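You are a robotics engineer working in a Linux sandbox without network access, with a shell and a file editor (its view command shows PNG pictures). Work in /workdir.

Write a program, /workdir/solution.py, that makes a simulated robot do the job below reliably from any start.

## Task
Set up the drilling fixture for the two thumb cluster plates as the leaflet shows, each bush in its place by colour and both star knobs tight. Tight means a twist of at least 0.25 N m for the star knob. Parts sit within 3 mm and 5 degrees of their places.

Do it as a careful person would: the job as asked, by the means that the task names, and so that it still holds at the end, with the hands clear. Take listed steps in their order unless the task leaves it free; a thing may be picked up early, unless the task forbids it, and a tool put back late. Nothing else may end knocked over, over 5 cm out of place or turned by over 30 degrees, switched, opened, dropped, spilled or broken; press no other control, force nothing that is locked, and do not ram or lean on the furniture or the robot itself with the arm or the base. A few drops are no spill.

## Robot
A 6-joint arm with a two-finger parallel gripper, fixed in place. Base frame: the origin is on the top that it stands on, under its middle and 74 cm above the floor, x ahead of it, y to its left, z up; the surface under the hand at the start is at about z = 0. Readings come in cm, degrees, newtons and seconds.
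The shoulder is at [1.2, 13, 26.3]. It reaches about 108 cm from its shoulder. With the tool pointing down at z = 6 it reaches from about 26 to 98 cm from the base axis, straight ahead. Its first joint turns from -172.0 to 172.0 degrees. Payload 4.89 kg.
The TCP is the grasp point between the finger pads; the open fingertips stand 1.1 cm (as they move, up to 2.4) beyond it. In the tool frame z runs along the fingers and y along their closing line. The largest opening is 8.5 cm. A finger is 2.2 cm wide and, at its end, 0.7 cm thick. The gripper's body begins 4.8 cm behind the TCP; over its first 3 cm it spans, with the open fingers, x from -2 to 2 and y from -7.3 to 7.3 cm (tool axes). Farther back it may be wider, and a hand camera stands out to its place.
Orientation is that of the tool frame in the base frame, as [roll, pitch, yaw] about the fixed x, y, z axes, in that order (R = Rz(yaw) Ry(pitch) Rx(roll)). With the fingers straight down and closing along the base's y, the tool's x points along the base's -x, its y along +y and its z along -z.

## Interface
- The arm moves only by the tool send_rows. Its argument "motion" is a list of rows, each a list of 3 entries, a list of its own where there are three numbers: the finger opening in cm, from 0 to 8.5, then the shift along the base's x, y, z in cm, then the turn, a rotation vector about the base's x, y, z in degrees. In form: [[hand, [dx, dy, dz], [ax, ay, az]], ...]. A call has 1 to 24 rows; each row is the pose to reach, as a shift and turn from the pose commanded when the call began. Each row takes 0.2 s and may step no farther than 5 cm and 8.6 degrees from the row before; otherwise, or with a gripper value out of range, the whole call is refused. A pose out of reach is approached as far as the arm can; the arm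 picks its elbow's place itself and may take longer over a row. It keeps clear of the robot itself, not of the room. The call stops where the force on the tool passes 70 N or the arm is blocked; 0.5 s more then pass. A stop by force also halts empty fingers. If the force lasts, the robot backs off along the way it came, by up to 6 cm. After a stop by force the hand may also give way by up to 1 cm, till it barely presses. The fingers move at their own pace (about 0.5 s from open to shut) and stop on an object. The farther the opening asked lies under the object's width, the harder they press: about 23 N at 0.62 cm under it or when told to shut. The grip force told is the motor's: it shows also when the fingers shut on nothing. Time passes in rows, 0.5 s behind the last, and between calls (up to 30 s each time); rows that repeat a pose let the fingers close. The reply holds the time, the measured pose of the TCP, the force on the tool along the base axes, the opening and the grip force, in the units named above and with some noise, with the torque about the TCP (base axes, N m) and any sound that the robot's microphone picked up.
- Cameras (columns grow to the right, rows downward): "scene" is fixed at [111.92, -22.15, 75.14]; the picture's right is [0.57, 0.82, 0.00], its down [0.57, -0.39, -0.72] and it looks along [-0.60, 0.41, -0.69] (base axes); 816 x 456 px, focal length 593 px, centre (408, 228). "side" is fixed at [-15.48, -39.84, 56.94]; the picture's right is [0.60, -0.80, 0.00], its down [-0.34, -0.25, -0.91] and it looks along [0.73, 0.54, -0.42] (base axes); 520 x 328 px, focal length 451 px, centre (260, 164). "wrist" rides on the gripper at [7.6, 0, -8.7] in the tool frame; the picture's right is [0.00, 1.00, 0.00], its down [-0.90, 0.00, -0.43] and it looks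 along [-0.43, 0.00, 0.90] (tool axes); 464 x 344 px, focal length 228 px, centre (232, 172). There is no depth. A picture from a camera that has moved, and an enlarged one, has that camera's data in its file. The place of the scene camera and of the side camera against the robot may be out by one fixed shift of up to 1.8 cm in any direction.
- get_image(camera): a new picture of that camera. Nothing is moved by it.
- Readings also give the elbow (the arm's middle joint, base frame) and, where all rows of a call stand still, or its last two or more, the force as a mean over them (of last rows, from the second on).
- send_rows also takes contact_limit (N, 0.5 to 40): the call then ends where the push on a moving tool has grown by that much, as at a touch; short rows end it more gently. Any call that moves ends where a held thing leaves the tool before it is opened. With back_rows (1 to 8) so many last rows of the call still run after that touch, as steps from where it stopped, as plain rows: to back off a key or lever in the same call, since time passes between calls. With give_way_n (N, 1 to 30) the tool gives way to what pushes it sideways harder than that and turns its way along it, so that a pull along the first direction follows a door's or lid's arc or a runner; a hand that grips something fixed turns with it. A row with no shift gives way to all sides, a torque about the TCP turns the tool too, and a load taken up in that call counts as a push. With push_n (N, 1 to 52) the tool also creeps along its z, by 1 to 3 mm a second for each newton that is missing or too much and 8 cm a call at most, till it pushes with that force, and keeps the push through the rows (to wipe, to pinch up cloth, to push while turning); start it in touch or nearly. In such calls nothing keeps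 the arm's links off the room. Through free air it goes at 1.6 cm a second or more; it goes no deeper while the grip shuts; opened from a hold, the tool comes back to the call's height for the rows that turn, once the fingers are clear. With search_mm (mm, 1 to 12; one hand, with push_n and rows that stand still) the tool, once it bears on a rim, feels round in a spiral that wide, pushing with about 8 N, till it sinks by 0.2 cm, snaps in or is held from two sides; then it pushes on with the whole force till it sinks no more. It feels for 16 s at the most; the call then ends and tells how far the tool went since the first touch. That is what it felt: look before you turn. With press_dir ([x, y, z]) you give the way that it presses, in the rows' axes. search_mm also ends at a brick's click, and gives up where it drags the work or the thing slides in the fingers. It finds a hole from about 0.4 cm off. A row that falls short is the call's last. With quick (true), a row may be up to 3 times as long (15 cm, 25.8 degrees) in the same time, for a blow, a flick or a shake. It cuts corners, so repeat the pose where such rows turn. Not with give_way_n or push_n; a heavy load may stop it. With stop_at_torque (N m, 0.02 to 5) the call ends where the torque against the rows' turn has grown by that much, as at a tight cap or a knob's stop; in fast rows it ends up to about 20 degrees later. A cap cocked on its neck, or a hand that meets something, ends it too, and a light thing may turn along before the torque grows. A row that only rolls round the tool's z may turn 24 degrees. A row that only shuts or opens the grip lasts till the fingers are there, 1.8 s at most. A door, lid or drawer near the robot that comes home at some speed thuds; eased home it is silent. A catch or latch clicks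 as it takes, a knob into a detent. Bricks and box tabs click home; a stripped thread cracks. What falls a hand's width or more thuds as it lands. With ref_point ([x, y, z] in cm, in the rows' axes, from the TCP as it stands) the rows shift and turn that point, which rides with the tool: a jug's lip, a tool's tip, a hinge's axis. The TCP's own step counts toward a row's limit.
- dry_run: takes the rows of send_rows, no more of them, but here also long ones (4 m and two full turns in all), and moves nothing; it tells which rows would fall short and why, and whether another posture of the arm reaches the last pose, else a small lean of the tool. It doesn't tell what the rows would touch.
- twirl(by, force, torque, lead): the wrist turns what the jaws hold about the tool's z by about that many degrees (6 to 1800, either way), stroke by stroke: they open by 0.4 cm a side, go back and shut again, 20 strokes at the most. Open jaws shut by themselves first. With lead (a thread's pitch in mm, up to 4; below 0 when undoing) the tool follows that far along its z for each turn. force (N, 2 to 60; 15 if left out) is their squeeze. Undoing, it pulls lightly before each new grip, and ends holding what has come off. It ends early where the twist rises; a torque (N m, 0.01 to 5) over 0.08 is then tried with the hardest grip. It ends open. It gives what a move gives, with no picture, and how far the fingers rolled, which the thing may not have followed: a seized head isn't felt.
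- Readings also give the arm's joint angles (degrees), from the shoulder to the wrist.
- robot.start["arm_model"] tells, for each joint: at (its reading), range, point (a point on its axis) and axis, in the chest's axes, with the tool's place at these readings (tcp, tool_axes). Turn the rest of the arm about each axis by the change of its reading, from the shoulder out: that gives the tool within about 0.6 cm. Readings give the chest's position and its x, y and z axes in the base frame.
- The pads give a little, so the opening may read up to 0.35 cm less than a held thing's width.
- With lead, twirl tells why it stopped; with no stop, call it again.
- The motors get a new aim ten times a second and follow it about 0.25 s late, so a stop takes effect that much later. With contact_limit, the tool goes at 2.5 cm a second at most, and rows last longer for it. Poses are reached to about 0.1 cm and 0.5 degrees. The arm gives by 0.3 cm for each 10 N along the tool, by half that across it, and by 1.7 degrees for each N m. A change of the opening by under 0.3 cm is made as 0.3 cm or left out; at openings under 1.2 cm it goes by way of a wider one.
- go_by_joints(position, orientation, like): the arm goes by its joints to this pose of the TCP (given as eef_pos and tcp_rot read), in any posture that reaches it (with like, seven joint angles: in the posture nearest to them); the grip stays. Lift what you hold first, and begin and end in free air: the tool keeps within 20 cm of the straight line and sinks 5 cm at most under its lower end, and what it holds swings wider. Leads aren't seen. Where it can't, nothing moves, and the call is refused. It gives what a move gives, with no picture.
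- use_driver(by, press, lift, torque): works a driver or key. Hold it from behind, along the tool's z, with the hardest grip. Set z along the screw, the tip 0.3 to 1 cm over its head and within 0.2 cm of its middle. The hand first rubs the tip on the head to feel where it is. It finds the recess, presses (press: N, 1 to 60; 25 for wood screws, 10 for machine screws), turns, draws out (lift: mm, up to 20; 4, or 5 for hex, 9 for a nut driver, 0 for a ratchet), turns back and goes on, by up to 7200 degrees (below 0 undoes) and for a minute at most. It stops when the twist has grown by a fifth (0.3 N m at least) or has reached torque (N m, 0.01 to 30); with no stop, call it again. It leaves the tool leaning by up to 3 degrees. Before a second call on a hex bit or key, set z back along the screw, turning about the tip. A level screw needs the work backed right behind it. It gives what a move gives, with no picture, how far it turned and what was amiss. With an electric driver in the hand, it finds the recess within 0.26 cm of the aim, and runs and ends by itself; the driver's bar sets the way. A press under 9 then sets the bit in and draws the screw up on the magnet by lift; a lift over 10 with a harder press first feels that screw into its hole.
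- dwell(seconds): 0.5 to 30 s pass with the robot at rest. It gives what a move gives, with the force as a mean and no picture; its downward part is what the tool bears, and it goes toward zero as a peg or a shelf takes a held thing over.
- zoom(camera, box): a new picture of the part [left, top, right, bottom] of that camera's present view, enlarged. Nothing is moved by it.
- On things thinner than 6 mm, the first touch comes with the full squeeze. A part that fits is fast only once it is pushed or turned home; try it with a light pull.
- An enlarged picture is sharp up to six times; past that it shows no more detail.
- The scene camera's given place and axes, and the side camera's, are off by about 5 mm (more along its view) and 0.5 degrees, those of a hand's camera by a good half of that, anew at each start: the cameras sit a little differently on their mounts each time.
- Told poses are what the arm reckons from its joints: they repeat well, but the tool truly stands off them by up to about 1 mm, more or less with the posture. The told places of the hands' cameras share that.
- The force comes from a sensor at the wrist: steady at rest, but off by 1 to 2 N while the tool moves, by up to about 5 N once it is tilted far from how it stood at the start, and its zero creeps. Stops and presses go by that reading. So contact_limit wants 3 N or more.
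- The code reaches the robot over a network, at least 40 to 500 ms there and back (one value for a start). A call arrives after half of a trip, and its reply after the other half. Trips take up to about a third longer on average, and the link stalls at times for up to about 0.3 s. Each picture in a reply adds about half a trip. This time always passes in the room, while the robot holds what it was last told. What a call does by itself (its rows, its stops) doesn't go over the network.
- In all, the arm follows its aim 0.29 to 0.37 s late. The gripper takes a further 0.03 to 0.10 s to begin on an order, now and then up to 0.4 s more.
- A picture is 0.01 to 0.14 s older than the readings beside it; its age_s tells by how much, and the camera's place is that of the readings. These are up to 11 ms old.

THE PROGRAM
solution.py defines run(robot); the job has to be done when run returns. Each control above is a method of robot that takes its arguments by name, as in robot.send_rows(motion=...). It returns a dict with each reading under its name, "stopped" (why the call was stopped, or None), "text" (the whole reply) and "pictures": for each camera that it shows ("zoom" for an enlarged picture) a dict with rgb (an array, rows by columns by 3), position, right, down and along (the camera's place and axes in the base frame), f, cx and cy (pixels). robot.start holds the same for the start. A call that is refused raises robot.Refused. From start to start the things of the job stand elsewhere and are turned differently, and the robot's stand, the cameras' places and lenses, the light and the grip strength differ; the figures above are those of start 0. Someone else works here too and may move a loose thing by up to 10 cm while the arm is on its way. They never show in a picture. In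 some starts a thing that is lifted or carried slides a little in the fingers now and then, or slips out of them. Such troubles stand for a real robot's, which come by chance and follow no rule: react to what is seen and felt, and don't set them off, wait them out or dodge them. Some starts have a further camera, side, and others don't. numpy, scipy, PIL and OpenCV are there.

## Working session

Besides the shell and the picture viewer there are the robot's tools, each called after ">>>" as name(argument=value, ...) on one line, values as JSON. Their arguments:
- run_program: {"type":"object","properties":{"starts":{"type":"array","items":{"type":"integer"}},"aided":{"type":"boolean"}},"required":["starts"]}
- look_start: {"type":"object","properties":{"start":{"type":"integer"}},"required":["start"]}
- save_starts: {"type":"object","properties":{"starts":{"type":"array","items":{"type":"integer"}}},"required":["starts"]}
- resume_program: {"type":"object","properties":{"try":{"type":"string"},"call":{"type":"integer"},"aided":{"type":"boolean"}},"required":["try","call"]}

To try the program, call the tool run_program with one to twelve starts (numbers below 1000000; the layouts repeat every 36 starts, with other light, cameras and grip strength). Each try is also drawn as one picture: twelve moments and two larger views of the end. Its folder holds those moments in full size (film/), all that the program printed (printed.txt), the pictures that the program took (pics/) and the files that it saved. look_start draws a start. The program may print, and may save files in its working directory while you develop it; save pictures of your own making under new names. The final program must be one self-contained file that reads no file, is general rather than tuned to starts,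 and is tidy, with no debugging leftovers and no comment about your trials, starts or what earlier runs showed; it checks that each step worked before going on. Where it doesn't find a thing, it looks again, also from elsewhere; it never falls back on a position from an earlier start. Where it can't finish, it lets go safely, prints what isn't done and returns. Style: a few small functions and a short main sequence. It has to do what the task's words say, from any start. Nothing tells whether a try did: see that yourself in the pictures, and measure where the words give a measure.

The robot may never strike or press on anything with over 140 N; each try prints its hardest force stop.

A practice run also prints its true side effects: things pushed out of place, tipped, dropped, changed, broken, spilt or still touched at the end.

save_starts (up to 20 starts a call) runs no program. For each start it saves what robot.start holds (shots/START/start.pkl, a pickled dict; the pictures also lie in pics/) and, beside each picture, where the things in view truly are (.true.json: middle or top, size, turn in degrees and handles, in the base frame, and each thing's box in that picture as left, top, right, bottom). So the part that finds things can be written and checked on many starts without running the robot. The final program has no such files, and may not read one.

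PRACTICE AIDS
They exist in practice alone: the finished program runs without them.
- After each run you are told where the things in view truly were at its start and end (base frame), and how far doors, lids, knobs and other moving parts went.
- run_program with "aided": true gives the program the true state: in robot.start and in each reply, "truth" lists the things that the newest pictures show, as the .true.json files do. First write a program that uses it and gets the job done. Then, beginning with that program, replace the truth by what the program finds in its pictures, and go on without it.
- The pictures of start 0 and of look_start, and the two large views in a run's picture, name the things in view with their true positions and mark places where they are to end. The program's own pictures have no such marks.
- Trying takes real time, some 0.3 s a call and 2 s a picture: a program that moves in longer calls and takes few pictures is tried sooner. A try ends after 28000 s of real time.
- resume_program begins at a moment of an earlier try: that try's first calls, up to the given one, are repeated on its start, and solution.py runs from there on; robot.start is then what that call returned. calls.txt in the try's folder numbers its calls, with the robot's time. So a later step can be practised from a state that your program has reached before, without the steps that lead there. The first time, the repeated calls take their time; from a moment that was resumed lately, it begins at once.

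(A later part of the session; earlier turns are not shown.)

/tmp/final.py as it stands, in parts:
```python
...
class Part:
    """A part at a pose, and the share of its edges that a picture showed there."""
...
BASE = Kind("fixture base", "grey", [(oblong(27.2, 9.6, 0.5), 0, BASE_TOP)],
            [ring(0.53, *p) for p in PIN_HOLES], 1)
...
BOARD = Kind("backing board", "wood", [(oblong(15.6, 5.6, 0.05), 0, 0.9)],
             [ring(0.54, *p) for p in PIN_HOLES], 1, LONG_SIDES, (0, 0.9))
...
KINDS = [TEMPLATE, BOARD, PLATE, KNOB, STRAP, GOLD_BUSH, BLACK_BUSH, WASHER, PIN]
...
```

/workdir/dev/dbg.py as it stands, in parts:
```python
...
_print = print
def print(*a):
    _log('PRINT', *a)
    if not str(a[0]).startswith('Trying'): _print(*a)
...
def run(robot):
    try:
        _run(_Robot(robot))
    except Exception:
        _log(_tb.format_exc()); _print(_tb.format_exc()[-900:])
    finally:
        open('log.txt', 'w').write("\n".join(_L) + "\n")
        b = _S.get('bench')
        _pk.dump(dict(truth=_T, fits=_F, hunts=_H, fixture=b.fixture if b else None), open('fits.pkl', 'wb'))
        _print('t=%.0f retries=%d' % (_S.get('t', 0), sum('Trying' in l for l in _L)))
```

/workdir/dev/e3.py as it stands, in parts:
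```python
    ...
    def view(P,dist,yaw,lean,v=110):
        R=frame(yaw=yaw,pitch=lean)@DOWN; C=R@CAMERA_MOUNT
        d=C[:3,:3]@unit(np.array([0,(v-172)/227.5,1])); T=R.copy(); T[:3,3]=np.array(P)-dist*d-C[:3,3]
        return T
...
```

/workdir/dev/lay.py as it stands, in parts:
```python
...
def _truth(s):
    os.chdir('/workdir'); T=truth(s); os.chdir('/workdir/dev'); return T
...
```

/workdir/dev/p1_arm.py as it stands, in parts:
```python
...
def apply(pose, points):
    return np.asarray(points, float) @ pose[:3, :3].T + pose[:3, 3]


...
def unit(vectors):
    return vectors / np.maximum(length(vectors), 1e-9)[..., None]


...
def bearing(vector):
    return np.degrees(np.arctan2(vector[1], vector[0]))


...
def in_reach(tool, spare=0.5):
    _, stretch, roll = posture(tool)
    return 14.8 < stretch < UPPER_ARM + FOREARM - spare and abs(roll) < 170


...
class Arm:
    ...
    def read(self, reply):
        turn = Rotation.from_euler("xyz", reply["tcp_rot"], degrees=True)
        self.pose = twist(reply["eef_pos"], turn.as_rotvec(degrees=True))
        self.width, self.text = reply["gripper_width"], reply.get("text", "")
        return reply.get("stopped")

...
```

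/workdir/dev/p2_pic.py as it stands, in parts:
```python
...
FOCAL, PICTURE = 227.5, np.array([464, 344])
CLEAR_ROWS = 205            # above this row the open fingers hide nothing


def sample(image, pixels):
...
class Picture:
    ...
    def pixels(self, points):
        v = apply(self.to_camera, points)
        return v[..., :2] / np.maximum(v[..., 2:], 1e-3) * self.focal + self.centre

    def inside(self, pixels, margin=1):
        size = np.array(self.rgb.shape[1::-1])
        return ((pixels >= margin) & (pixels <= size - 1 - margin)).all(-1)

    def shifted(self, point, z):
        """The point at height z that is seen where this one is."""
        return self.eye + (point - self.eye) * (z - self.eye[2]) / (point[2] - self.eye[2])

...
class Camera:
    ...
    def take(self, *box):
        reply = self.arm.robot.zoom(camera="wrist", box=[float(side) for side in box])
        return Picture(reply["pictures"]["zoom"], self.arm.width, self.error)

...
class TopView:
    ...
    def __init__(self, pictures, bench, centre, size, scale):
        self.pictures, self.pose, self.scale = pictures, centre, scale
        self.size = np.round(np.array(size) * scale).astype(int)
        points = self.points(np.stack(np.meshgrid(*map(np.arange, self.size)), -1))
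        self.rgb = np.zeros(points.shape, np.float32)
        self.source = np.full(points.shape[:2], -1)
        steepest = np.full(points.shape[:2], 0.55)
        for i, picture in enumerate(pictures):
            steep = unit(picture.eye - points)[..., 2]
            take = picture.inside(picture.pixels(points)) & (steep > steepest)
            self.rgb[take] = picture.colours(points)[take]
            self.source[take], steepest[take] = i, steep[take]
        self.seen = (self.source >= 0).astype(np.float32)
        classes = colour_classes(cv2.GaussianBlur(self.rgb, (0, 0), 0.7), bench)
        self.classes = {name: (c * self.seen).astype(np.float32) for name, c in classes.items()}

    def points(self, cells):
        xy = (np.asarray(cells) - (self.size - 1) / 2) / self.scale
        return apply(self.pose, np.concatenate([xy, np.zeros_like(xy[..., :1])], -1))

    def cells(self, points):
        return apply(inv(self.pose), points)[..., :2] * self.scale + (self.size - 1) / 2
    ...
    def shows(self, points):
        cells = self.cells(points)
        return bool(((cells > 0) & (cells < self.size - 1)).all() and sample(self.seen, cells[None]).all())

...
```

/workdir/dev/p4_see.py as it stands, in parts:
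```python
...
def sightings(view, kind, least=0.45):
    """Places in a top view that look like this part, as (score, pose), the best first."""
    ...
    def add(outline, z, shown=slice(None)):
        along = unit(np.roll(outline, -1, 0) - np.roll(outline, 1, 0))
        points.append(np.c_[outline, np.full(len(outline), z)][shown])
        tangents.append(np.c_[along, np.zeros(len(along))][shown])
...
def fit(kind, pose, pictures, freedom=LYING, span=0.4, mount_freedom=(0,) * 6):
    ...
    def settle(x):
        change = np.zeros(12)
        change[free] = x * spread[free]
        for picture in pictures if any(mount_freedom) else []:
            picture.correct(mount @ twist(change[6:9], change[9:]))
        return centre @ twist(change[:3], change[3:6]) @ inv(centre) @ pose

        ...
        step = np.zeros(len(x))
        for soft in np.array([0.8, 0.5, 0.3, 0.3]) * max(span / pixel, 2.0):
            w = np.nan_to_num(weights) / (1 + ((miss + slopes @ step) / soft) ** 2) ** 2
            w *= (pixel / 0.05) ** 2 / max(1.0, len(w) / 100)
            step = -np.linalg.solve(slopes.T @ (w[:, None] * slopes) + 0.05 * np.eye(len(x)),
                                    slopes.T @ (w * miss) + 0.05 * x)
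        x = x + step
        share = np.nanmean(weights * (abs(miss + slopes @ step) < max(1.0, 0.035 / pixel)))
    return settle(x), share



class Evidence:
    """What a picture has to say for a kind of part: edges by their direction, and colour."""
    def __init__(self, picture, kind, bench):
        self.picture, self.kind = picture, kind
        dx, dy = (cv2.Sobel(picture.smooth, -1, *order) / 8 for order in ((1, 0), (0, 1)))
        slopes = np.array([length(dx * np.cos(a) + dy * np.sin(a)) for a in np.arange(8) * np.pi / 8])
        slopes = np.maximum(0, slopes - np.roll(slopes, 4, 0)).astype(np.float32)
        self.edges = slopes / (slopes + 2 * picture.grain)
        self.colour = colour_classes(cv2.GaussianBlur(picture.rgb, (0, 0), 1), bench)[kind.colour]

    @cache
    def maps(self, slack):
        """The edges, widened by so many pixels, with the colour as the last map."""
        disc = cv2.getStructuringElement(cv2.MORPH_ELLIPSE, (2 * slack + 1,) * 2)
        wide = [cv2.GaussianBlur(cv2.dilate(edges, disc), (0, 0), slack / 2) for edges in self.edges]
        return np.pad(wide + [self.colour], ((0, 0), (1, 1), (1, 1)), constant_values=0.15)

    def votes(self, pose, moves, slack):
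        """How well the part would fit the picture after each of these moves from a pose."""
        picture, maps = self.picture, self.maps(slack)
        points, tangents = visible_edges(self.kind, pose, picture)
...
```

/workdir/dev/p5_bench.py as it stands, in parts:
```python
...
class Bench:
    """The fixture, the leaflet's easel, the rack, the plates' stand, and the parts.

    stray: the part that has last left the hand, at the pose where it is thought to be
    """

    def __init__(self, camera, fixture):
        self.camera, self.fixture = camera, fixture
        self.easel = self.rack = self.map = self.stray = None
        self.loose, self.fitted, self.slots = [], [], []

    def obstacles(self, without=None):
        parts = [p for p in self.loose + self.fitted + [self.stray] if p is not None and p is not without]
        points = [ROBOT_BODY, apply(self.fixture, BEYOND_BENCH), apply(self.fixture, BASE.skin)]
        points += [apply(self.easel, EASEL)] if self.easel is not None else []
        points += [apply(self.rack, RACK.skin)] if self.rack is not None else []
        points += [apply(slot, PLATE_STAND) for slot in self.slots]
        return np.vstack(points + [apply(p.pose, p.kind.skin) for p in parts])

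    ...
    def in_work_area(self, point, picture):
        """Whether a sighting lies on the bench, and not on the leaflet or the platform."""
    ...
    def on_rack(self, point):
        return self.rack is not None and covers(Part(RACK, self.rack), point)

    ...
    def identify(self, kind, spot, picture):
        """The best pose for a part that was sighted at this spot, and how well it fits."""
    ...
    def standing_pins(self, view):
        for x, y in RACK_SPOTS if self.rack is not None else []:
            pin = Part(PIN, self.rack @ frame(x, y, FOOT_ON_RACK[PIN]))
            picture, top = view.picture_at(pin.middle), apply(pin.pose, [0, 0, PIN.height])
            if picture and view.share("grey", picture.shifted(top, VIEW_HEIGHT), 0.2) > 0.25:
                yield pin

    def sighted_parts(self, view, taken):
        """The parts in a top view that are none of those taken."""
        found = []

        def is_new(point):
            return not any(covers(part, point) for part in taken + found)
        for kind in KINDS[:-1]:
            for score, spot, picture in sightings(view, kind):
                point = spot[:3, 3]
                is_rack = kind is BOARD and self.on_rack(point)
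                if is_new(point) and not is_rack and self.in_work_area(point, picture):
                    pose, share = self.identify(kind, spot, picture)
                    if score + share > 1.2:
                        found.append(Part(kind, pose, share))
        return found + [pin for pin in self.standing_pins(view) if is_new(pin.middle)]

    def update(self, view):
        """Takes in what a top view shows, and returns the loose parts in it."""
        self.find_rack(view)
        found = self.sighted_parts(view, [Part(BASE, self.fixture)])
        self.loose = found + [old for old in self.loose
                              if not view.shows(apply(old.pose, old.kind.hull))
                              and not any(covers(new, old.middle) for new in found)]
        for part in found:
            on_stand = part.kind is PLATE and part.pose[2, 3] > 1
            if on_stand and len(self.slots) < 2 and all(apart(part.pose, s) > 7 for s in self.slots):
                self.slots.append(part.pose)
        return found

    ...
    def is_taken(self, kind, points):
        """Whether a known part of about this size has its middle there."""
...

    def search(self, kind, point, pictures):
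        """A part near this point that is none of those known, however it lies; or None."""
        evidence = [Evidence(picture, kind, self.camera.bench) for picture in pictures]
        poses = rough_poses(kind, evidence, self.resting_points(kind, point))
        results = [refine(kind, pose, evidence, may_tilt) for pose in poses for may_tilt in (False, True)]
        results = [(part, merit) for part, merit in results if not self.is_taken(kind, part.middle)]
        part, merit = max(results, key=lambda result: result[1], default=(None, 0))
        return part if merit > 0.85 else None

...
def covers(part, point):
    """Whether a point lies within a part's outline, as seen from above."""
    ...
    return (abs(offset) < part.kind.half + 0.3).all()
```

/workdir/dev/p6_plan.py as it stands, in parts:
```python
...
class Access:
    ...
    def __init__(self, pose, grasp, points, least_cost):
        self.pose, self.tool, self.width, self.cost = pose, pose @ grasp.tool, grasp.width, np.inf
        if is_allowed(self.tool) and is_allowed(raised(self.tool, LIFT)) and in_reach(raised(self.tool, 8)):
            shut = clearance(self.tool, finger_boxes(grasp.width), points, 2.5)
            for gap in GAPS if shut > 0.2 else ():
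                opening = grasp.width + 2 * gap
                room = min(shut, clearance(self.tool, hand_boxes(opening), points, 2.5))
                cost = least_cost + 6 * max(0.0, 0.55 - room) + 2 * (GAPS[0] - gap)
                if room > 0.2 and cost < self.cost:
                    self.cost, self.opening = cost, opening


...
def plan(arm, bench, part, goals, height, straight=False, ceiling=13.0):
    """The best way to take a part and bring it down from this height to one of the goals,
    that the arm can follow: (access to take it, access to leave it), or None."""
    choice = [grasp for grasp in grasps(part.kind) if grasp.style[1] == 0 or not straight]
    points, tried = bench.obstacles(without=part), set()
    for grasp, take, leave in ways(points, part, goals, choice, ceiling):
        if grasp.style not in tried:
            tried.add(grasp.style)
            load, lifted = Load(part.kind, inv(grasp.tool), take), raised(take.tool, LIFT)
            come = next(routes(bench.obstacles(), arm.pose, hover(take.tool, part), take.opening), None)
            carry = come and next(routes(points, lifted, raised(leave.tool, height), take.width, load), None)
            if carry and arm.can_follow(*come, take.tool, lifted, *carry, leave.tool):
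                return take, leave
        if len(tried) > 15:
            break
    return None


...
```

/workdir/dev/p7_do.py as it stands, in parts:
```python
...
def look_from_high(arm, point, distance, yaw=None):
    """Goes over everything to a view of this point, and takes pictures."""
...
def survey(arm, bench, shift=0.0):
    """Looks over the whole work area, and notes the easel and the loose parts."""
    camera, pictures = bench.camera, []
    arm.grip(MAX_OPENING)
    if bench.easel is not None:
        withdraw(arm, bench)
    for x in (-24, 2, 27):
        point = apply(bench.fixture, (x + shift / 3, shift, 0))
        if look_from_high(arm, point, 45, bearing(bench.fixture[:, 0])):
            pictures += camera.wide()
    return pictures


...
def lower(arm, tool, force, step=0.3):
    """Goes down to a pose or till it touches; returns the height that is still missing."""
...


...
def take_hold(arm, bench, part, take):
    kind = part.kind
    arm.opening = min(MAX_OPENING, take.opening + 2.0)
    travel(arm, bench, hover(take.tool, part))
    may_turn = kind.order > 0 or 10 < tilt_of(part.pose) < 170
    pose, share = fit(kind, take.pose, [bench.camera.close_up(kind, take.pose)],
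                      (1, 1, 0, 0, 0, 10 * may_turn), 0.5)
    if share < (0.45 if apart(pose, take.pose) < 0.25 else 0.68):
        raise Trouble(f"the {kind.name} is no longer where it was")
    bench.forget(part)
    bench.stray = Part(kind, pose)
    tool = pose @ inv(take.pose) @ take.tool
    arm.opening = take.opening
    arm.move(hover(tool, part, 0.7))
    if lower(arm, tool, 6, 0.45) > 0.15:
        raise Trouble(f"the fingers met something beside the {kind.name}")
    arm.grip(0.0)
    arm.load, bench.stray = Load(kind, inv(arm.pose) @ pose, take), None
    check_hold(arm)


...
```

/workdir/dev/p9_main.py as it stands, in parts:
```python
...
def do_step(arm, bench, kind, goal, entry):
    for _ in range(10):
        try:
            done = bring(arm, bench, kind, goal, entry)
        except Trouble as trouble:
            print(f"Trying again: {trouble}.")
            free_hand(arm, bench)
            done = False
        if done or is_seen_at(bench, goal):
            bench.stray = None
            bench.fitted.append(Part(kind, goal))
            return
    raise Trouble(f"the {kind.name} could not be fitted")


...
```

View /tmp/m.png

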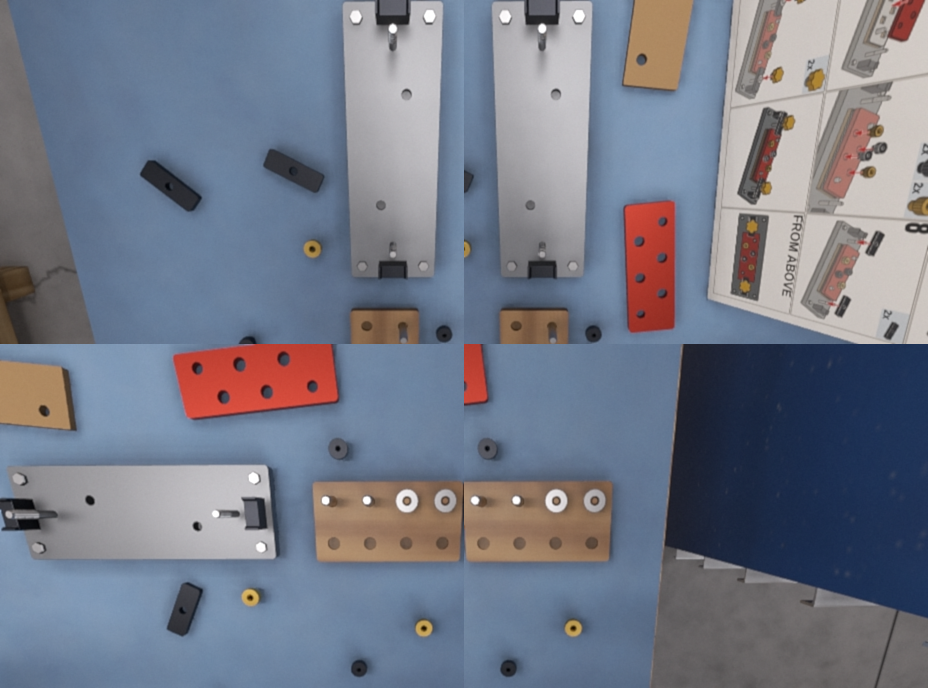

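```bash
cd /workdir/dev; python3 - <<'E'
def sub(f,a,b):
    s=open(f).read(); assert s.count(a)==1,(f,a,s.count(a)); open(f,'w').write(s.replace(a,b))
# memory
sub('p4_see.py',"""        self.picture, self.kind = picture, kind
""","""        self.picture, self.kind, self.known_maps = picture, kind, {}
""")
sub('p4_see.py','''    @cache
    def maps(self, slack):
        """The edges, widened by so many pixels, with the colour as the last map."""
        disc = cv2.getStructuringElement(cv2.MORPH_ELLIPSE, (2 * slack + 1,) * 2)
        wide = [cv2.GaussianBlur(cv2.dilate(edges, disc), (0, 0), slack / 2) for edges in self.edges]
        return np.pad(wide + [self.colour], ((0, 0), (1, 1), (1, 1)), constant_values=0.15)
''','''    def maps(self, slack):
        """The edges, widened by so many pixels, with the colour as the last map."""
        if slack not in self.known_maps:
            disc = cv2.getStructuringElement(cv2.MORPH_ELLIPSE, (2 * slack + 1,) * 2)
            maps = [cv2.GaussianBlur(cv2.dilate(e, disc), (0, 0), slack / 2) for e in self.edges]
            maps = np.array(maps + [self.colour], np.float32)
            self.known_maps[slack] = np.pad(maps, ((0, 0), (1, 1), (1, 1)), constant_values=0.15)
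        return self.known_maps[slack]
''')
# competition of kinds
sub('p5_bench.py','''    def sighted_parts(self, view, taken):
        """The parts in a top view that are none of those taken."""
        found = []

        def is_new(point):
            return not any(covers(part, point) for part in taken + found)
        for kind in KINDS[:-1]:
            for score, spot, picture in sightings(view, kind):
                point = spot[:3, 3]
                is_rack = kind is BOARD and self.on_rack(point)
                if is_new(point) and not is_rack and self.in_work_area(point, picture):
                    pose, share = self.identify(kind, spot, picture)
                    if score + share > 1.2:
                        found.append(Part(kind, pose, share))
        return found + [pin for pin in self.standing_pins(view) if is_new(pin.middle)]
''','''    def sighted_parts(self, view):
        """The loose parts in a top view. Of small ones at one spot, the best fit counts."""
        found = [Part(BASE, self.fixture)]
        for kind in KINDS[:-1]:
            for score, spot, picture in sightings(view, kind):
                point = spot[:3, 3]
                rivals = [part for part in found if covers(part, point)]
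                is_rack = kind is BOARD and self.on_rack(point)
                if is_rack or any(rival.kind.radius > 1.5 for rival in rivals):
                    continue
                if self.in_work_area(point, picture):
                    part = Part(kind, *self.identify(kind, spot, picture))
                    if part.share > max([1.2 - score] + [rival.share for rival in rivals]):
                        found = [other for other in found if other not in rivals] + [part]
        return found[1:] + [pin for pin in self.standing_pins(view)
                            if not any(covers(part, pin.middle) for part in found)]
''')
sub('p5_bench.py',"found = self.sighted_parts(view, [Part(BASE, self.fixture)])","found = self.sighted_parts(view)")
sub('p5_bench.py',"""        results = [(part, merit) for part, merit in results if not self.is_taken(kind, part.middle)]
""","""        results = [(part, merit) for part, merit in results
                   if part.share > 0.5 and not self.is_taken(kind, part.middle)]
""")
# survey coverage
sub('p7_do.py',"""    for x in (-24, 2, 27):
        point = apply(bench.fixture, (x + shift / 3, shift, 0))
        if look_from_high(arm, point, 45, bearing(bench.fixture[:, 0])):
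            pictures += camera.wide()
    return pictures
""","""    for x, y in ((-24, 0), (2, 0), (27, 0), (37, 26), (35, -26), (10, -30), (-24, -26)):
        if y == 0 or not any(p.shows(apply(bench.fixture, (x, y, 0))) for p in pictures):
            aim = apply(bench.fixture, (min(x, 27) + shift / 3, 0.65 * y + shift, 0))
            if look_from_high(arm, aim, 45, bearing(bench.fixture[:, 0])):
                pictures += camera.wide()
    return pictures
""")
sub('p2_pic.py','''    def shifted(self, point, z):''','''    def shows(self, point):
        return self.inside(self.pixels(point)) and unit(self.eye - point)[2] > LEAST_STEEPNESS

    def shifted(self, point, z):''')
sub('p2_pic.py',"steepest = np.full(points.shape[:2], 0.55)","steepest = np.full(points.shape[:2], LEAST_STEEPNESS)")
sub('p2_pic.py',"""hide nothing
""","""hide nothing
LEAST_STEEPNESS = 0.55      # the sine of the flattest line of sight that is of use
""")
sub('p2_pic.py',"""self.size - 1) / 2


    def share""","""self.size - 1) / 2

    def share""")
sub('p4_see.py',"""    return settle(x), share



class""","""    return settle(x), share


class""")
# reach margin, shunned grasps
sub('p1_arm.py',"return 14.8 < stretch","return 15.3 < stretch")
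sub('p6_plan.py',"""        self.pose, self.tool, self.width, self.cost = pose, pose @ grasp.tool, grasp.width, np.inf
""","""        self.pose, self.tool, self.cost = pose, pose @ grasp.tool, np.inf
        self.style, self.width = grasp.style, grasp.width
""")
sub('p6_plan.py',"points, tried = bench.obstacles(without=part), set()","points, tried = bench.obstacles(without=part), set(bench.failed_grasps)")
sub('p6_plan.py',"if len(tried) > 15:","if len(tried - bench.failed_grasps) > 15:")
sub('p5_bench.py',"""        self.loose, self.fitted, self.slots = [], [], []
""","""        self.loose, self.fitted, self.slots, self.failed_grasps = [], [], [], set()
""")
sub('p5_bench.py',"""where it is thought to be
""","""where it is thought to be
    failed_grasps: the styles of grasp that have not worked in the present step
""")
sub('p7_do.py',"""    if lower(arm, tool, 6, 0.45) > 0.15:
        raise""","""    if lower(arm, tool, 6, 0.45) > 0.15:
        bench.failed_grasps.add(take.style)
        raise""")
sub('p9_main.py',"""            bench.stray = None
            bench.fitted""","""            bench.stray, bench.failed_grasps = None, set()
            bench.fitted""")
sub('dbg.py',"""_print('t=%.0f retries=%d' % (_S.get('t', 0), sum('Trying' in l for l in _L)))""","""import resource
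        _print('t=%.0f retries=%d hunts=%d rss=%dMB' % (_S.get('t', 0), sum('Trying' in l for l in _L), len(_H), resource.getrusage(resource.RUSAGE_SELF).ru_maxrss / 1024))""")
E
./mk.sh dev; cat c21.py lay.py d4.py devlib.py | head -120
```

```text
1580 /tmp/final.py
Python 3.13.15
from lay import *
import time
BM=np.zeros((228,270),np.float32); BM[25:165,10:260]=1
class A:
    def can_follow(s,*a): return True
def job(B,only=None):
    B.map=type('M',(),dict(classes={'bench':BM},scale=3,points=lambda s,c:apply(B.fixture,np.c_[(c-np.array([134.5,113.5]))/3,0*c[:,0]])))(); B.slots=[p.pose for p in B.loose if p.kind is PLATE]
    out=[]; T=B.fixture; a=A()
    for kind,places,z,entry in LEAFLET:
        for x,y in places:
            goal=T@frame(x,y,z); t=time.time(); w=None
            parts=sorted([p for p in B.loose if p.kind is kind],key=lambda p:apart(p.pose,T)); a.pose=frame(*T[:2,3],25,bearing(T[:,0]))@DOWN
            for part in parts:
                if only and kind not in only: break
                w=plan(a,B,part,turned(goal,0 if kind is KNOB else kind.order),entry+1.2-z,kind is KNOB,8.0)
                if w: break
            part=part if w else parts[0]; B.loose.remove(part); B.fitted.append(Part(kind,goal))
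            if only and kind not in only: continue
            if w:
                ta,le=w; s=tilt_of(ta.tool@DOWN)
                if s>1 or ta.cost+le.cost>3 or time.time()-t>2: out.append(f"{kind.name[:3]} l{s:.0f} t{ta.cost:.1f} p{le.cost:.1f}"+(' %.0fs'%(time.time()-t) if time.time()-t>2 else ''))
            else:
                B.fitted.pop(); B.loose.append(part); r=''
                if kind is PLATE: r='push%s'%[round(tilt_of(f@DOWN)) for f,l in pushes(B,part)]
                for g in waysides(B,part):
                    w=plan(a,B,part,g,2.0)
                    if w:
                        w2=plan(a,B,Part(kind,w[1].pose),turned(goal,0 if kind is KNOB else kind.order),entry+1.2-z,kind is KNOB,8.0)
                        r+=' relay l%.0f/%.0f t%.1f tilt%.0f %s'%(tilt_of(w[0].tool@DOWN),tilt_of(w[1].tool@DOWN),w[0].cost,tilt_of(w[1].pose),'ok' if w2 else 'STUCK'); break
                B.loose.remove(part); B.fitted.append(Part(kind,goal))
                out.append(kind.name.upper()+' '+r+' %.0fs'%(time.time()-t))
    return out
if __name__=='__main__':
    for s in map(int,sys.argv[1:]): print(s,' | '.join(job(layout(s))),flush=True)
"""Truth-based benches for offline planning."""
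from devlib import *
import os,re
os.chdir('/workdir'); from tr import truth; os.chdir('/workdir/dev')
def _truth(s):
    os.chdir('/workdir'); T=truth(s); os.chdir('/workdir/dev'); return T
def fixture_of(s):
    for f in sorted(glob.glob(f'/workdir/runs/0*_start{s}/log.txt'))[::-1]:
        t=open(f).read(); m=re.search(r' cal \[\s*(\S+)\s+(\S+)\s+\S+\s*\] (\S+)',t); e=re.findall(r'easel \[\s*(\S+)\s+(\S+)',t)
        if m and len(e)>1: return frame(float(m[1]),float(m[2]),0,float(m[3])),(float(e[1][0]),float(e[1][1]))
    E=pickle.load(open('cal.pkl','rb'))
    if str(s) in E: return E[str(s)][0],None
    return None,None
def pose_of(t):
    kind=NAMED[t['name']]
    return kind,stance(kind,np.array(t['centre'],float),t['foot_top_z'][0],t['yaw'],(t['tilt'],0))
def layout(s):
    T=_truth(s); F,e=fixture_of(s)
    parts=[Part(*pose_of(t)) for t in T]
    on=np.array([p.middle for p in parts if p.kind in (PIN,WASHER)]); yaw=[t['yaw'] for t in T if t['name']=='locating pin'][0]
    if F is None:
        F={18:frame(52,-25.8,0,-45),19:frame(59.9,18.5,0,0)}[s]
    B=Bench(type('C',(),{})(),F); B.loose=parts
    B.easel=F@frame(*(e or (0,19.5)))
    B.rack=frame(*on.mean(0)[:2],0,yaw)@frame(0,-2.2)
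    return B
if __name__=='__main__':
    ims=[]
    for s in range(20):
        B=layout(s); im=np.full((330,330,3),255,np.uint8); F=B.fixture
        def px(p): q=apply(inv(F),p); return np.c_[(q[:,0]+60)*3,(50-q[:,1])*3].astype(np.int32)
        def poly(p,c): cv2.polylines(im,[px(p)],True,c,1)
        poly(np.array([(-10.5,-21.5,0),(15.5,-21.5,0),(15.5,13.2,0),(-10.5,13.2,0)]),(0,0,0))
        cv2.circle(im,tuple(px(np.array([[6,0,0]]))[0].tolist()),3,(0,0,0))
        for k,P in [(BASE,F),(RACK,B.rack)]+[(p.kind,p.pose) for p in B.loose]:
            poly(apply(P,np.c_[k.outline,0*k.outline[:,0]]),COL.get(k.colour,(200,150,0)) if k.colour!='grey' else (120,120,120))
        poly(apply(B.easel,[(-21,0,0),(21,0,0)]),(0,150,0))
        cv2.putText(im,f'{s} {F[0,3]:.0f},{F[1,3]:.0f},{bearing(F[:,0]):.0f}',(2,12),0,0.45,(0,0,0)); ims.append(im[:260])
        print(s,F[:2,3].round(1),round(bearing(F[:,0])),'rack',apply(inv(F),B.rack[:3,3])[:2].round(1),'plates',[(apply(inv(F),p.middle)[:2].round(1).tolist(),round(wrap(bearing((inv(F)@p.pose)[:,0])))) for p in B.loose if p.kind is PLATE],[round(wrap(bearing((inv(F)@p.pose)[:,0]))) for p in B.loose if p.kind in(BOARD,TEMPLATE)])
    cv2.imwrite('/tmp/d.png',np.vstack([np.hstack(ims[i:i+5]) for i in range(0,20,5)])[...,::-1])
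from devlib import *
def pic(d):
    P=Picture.__new__(Picture); P.rgb=cv2.imdecode(d['jpg'],1).astype(np.float32)
    P.smooth=cv2.GaussianBlur(np.sqrt(P.rgb),(0,0),0.9); P.grain=0.04+2.5*np.median(length(P.smooth[::4,1::4]-P.smooth[::4,::4]))
    P.focal,P.centre,P.told,P.opening=d['focal'],d['centre'],d['told'],d['opening']; P.tool=P.told@inv(CAMERA_MOUNT); P.correct(inv(d['told'])@d['camera']); P.fields={}; return P
K={k.name:k for k in KINDS+[BASE,RACK]}
def fits(run,who=None,kind=None):
    for f in sorted(glob.glob(f'/workdir/runs/{run}/fits.pkl')):
        seen=set()
        for F in pickle.load(open(f,'rb'))['fits']:
            if (who is None or F['who']==who) and (kind is None or kind in F['kind']) and F['n'] not in seen:
                seen.add(F['n']); F['run']=f.split('/')[-2]; yield F
if __name__=='__main__':
    ims=[]
    for F in list(fits('013_*','look_in_hand','washer'))[::2]:
        P=pic(F['pics'][0]); c=P.pixels(apply(F['pose'],WASHER.middle)).astype(int)
        for im in (overlay(P,[]),overlay(P,[(WASHER,F['pose'],(255,0,0))])): ims.append(im[max(0,c[1]-95):c[1]+95,c[0]-105:c[0]+105])
    cv2.imwrite('/tmp/d.png',np.vstack([np.hstack(ims[0::2]),np.hstack(ims[1::2])])[...,::-1])
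import pickle,glob,sys,json
sys.path.append('/workdir')
from montage import montage
src=''.join(open(f).read() for f in sorted(glob.glob('/workdir/dev/p[0-9]_*.py')))
open('/tmp/prog.py','w').write(src); sys.path.append('/tmp')
from prog import *
np.set_printoptions(precision=2,suppress=True,linewidth=200)
COL=dict(dark=(0,0,0),grey=(200,200,200),yellow=(255,255,0),red=(255,0,0),wood=(160,100,30),bench=(60,110,200))
def paint(C): return np.clip(sum(C[k][...,None]*np.array(v) for k,v in COL.items()),0,255).astype(np.uint8)
def surveys():
    for f in sorted(glob.glob('/workdir/runs/009*/log.pkl'))+sorted(glob.glob('/workdir/runs/008*/log.pkl')):
        D=pickle.load(open(f,'rb'))
        for l in D['log']: l['P']=Picture(l['pic'],l['w'],np.eye(4))
        D['name']=f.split('/')[-2][9:]; D['S']=[l['P'] for l in D['log'] if l['tag']=='s']; D['bench']=bench_colour(D['S'])
        yield D
NAMED={'backing board':BOARD,'thumb cluster plate':PLATE,'drill template':TEMPLATE,'clamp strap':STRAP,'clamp washer':WASHER,'locating pin':PIN,'wide drill bush':GOLD_BUSH,'narrow drill bush':BLACK_BUSH,'star knob':KNOB}
def overlay(P,items,gain=1.3):
    im=np.clip(255*(P.rgb/255)**.8*gain/1.3,0,255).astype(np.uint8).copy()
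    for kind,pose,col in items:
        pts,_=visible_edges(kind,pose,P)
        for u in P.pixels(apply(pose,pts)):
            if np.isfinite(u).all() and abs(u).max()<2000: cv2.circle(im,tuple(np.round(u*16).astype(int).tolist()),10,col,-1,cv2.LINE_AA,4)
    return im
```

```bash
cd /workdir/dev; (timeout 560 python3 c21.py 0 1 2 3 4 5 6 7 8 9 > /tmp/a.txt 2>&1 &) ; sleep 2; timeout 560 python3 c21.py 10 11 12 13 14 15 16 17 18 19 > /tmp/b.txt 2>&1; sleep 15; cat /tmp/a.txt /tmp/b.txt | cut -c1-330
```

```text
0 thu l18 t0.6 p2.3 | thu l12 t0.4 p2.1 | bla l0 t0.0 p0.0 2s | bla l0 t0.0 p1.0 3s
1 thu l6 t0.2 p1.7 | bla l0 t0.0 p1.0 2s
2 thu l24 t0.8 p2.8 | bla l0 t0.0 p1.0 2s
3 thu l6 t0.3 p1.7
4 bla l0 t0.0 p1.0 2s | cla l12 t0.7 p0.4
5 bla l0 t0.0 p1.0 3s | STAR KNOB  relay l12/12 t0.4 tilt0 ok 0s
6 STAR KNOB  relay l12/12 t0.4 tilt0 ok 1s | STAR KNOB  relay l24/24 t1.4 tilt0 ok 1s
7 bla l0 t0.0 p1.0 2s | STAR KNOB  relay l6/6 t0.2 tilt0 ok 0s
8 thu l12 t0.6 p1.8 | thu l18 t0.7 p2.3 | DRILL TEMPLATE  relay l0/0 t0.0 tilt0 ok 2s | bla l0 t0.2 p0.0 2s | bla l0 t0.1 p1.0 2s
9 thu l48 t1.6 p3.6 | bla l0 t0.3 p1.0 4s
10 thu l12 t0.5 p2.2 | bla l0 t0.0 p1.0 2s
11 gol l0 t0.3 p0.1 2s | bla l0 t0.0 p1.0 2s | STAR KNOB  relay l6/6 t0.2 tilt0 ok 1s
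12 thu l18 t0.7 p2.3 | THUMB CLUSTER PLATE push[36, 42, 42, 48, 48] 0s | bla l0 t0.0 p1.0 2s
13 thu l12 t0.5 p2.1
14 BLACK BUSH  9s | cla l18 t0.9 p0.6
15 thu l12 t0.4 p1.8
16 thu l18 t0.7 p2.4 | CLAMP STRAP  relay l12/12 t0.6 tilt0 ok 2s
17 thu l6 t0.3 p1.5 | gol l0 t0.3 p0.1 2s | gol l0 t0.2 p0.0 2s | BLACK BUSH  5s | STAR KNOB  relay l6/6 t0.2 tilt0 ok 1s | STAR KNOB  relay l12/12 t0.5 tilt0 ok 0s
18 cla l18 t3.2 p0.7 13s
19 bla l0 t0.0 p0.3 3s | STAR KNOB  relay l6/6 t0.2 tilt0 ok 1s | STAR KNOB  relay l12/12 t0.4 tilt0 ok 0s
```

```bash
cd /workdir/dev; python3 - <<'E'
from lay import *
from lay import _truth
for s in (14,17):
    for t in _truth(s):
        if t['tilt']>3: print(s,t)
E
sed -n 104,122p ../runs/022_start50/log.txt | cut -c1-250
```

```text
14 {'name': 'narrow drill bush', 'centre': [90.6, 15.5, 0.9], 'size': [2.0, 2.0, 1.9], 'yaw': 144.0, 'tilt': 63, 'foot_top_z': [-0.6, 2.4], 'box': [532, 379, 549, 396]}
17 {'name': 'narrow drill bush', 'centre': [95.5, 20.6, 0.9], 'size': [2.0, 2.0, 1.9], 'yaw': -66.0, 'tilt': 63, 'foot_top_z': [-0.8, 2.6], 'box': [539, 389, 554, 405]}
 335.1 c280      fit take_hold black bush share 0.75 d [-0.03  0.02  0.  ] rot [-0.    0.   -0.62]
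 338.7 c282      lower missing -0.00 w 3.15
 348.6 c289      send_rows {'contact_limit': 4} | stopped in row 8: the force on the tool changed by as much as was asked; the commanded pose now lies on the row's line, as far along as the tool got [ 15.28 -16.92   3.26] [-0.1 -0.1  0.6] w 1.93 []
 348.6 c289      lower missing 0.16 w 1.93
 363.9 c303    HUNT black bush at [ 14.85 -16.81   2.  ] cpu 4 ('mid', array([69.87,  1.83,  0.76]), 'fx', array([ 14.92, -16.76,   0.76]), 'tilt 63 share 0.79') truth [([51.4, 17.2, 4.4], 0), ([53.6, 19.8, 4.4], 0), ([69.9, 1.7, 0.9], 63), ([58.0, 1
 363.9 c304    plan black bush [ 14.1  -16.55   0.33] tilt 63 to [ 0.8 -1.3  3.4] 0 cpu 2.9 dry 0 slant 45/18 tool [-0.8   0.    3.83] take 1.5/3.15 leave 1.4/3.15
 376.7 c308      fit take_hold black bush share 0.77 d [0.1  0.01 0.  ] rot [-0.   -0.    2.67]
 380.3 c310      lower missing -0.02 w 3.12
 390.1 c317      fit look_in_hand black bush share 0.87 d [-0.1  -0.18 -0.  ] rot [0. 0. 0.]
 390.1 c317      fit look_in_hand black bush share 0.87 d [-0.1  -0.2   0.02] rot [-0.69 -0.07  0.  ]
 394.4 c320      lower missing 0.15 w 1.93
 397.2 c323      fit is_seen_at black bush share 0.79 d [0.   0.04 0.  ] rot [ 0.    0.   -0.11]
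 397.2 c323  DONE black bush
 402.0 c328    near [('clamp strap', [2.3, 12.5, -0.0], 0.87)]
 402.0 c329    plan clamp strap [ 2.27 12.48 -0.  ] tilt 0 to [-9.8  0.   4.3] 0 cpu 1.0 dry 0 slant 0/0 tool [0.   0.   2.62] take 0.2/3.40 leave 0.0/3.40
 408.1 c333      fit take_hold clamp strap share 0.90 d [-0.08  0.    0.  ] rot [ 0.   0.  -0.4]
 411.1 c335      lower missing -0.06 w 3.45
 417.8 c341      fit look_in_hand clamp strap share 0.96 d [-0.07  0.11  0.  ] rot [0.   0.   0.03]
 417.8 c341      fit look_in_hand clamp strap share 0.91 d [-0.06  0.12 -0.03] rot [ 1.57 -0.04 -0.13]
```

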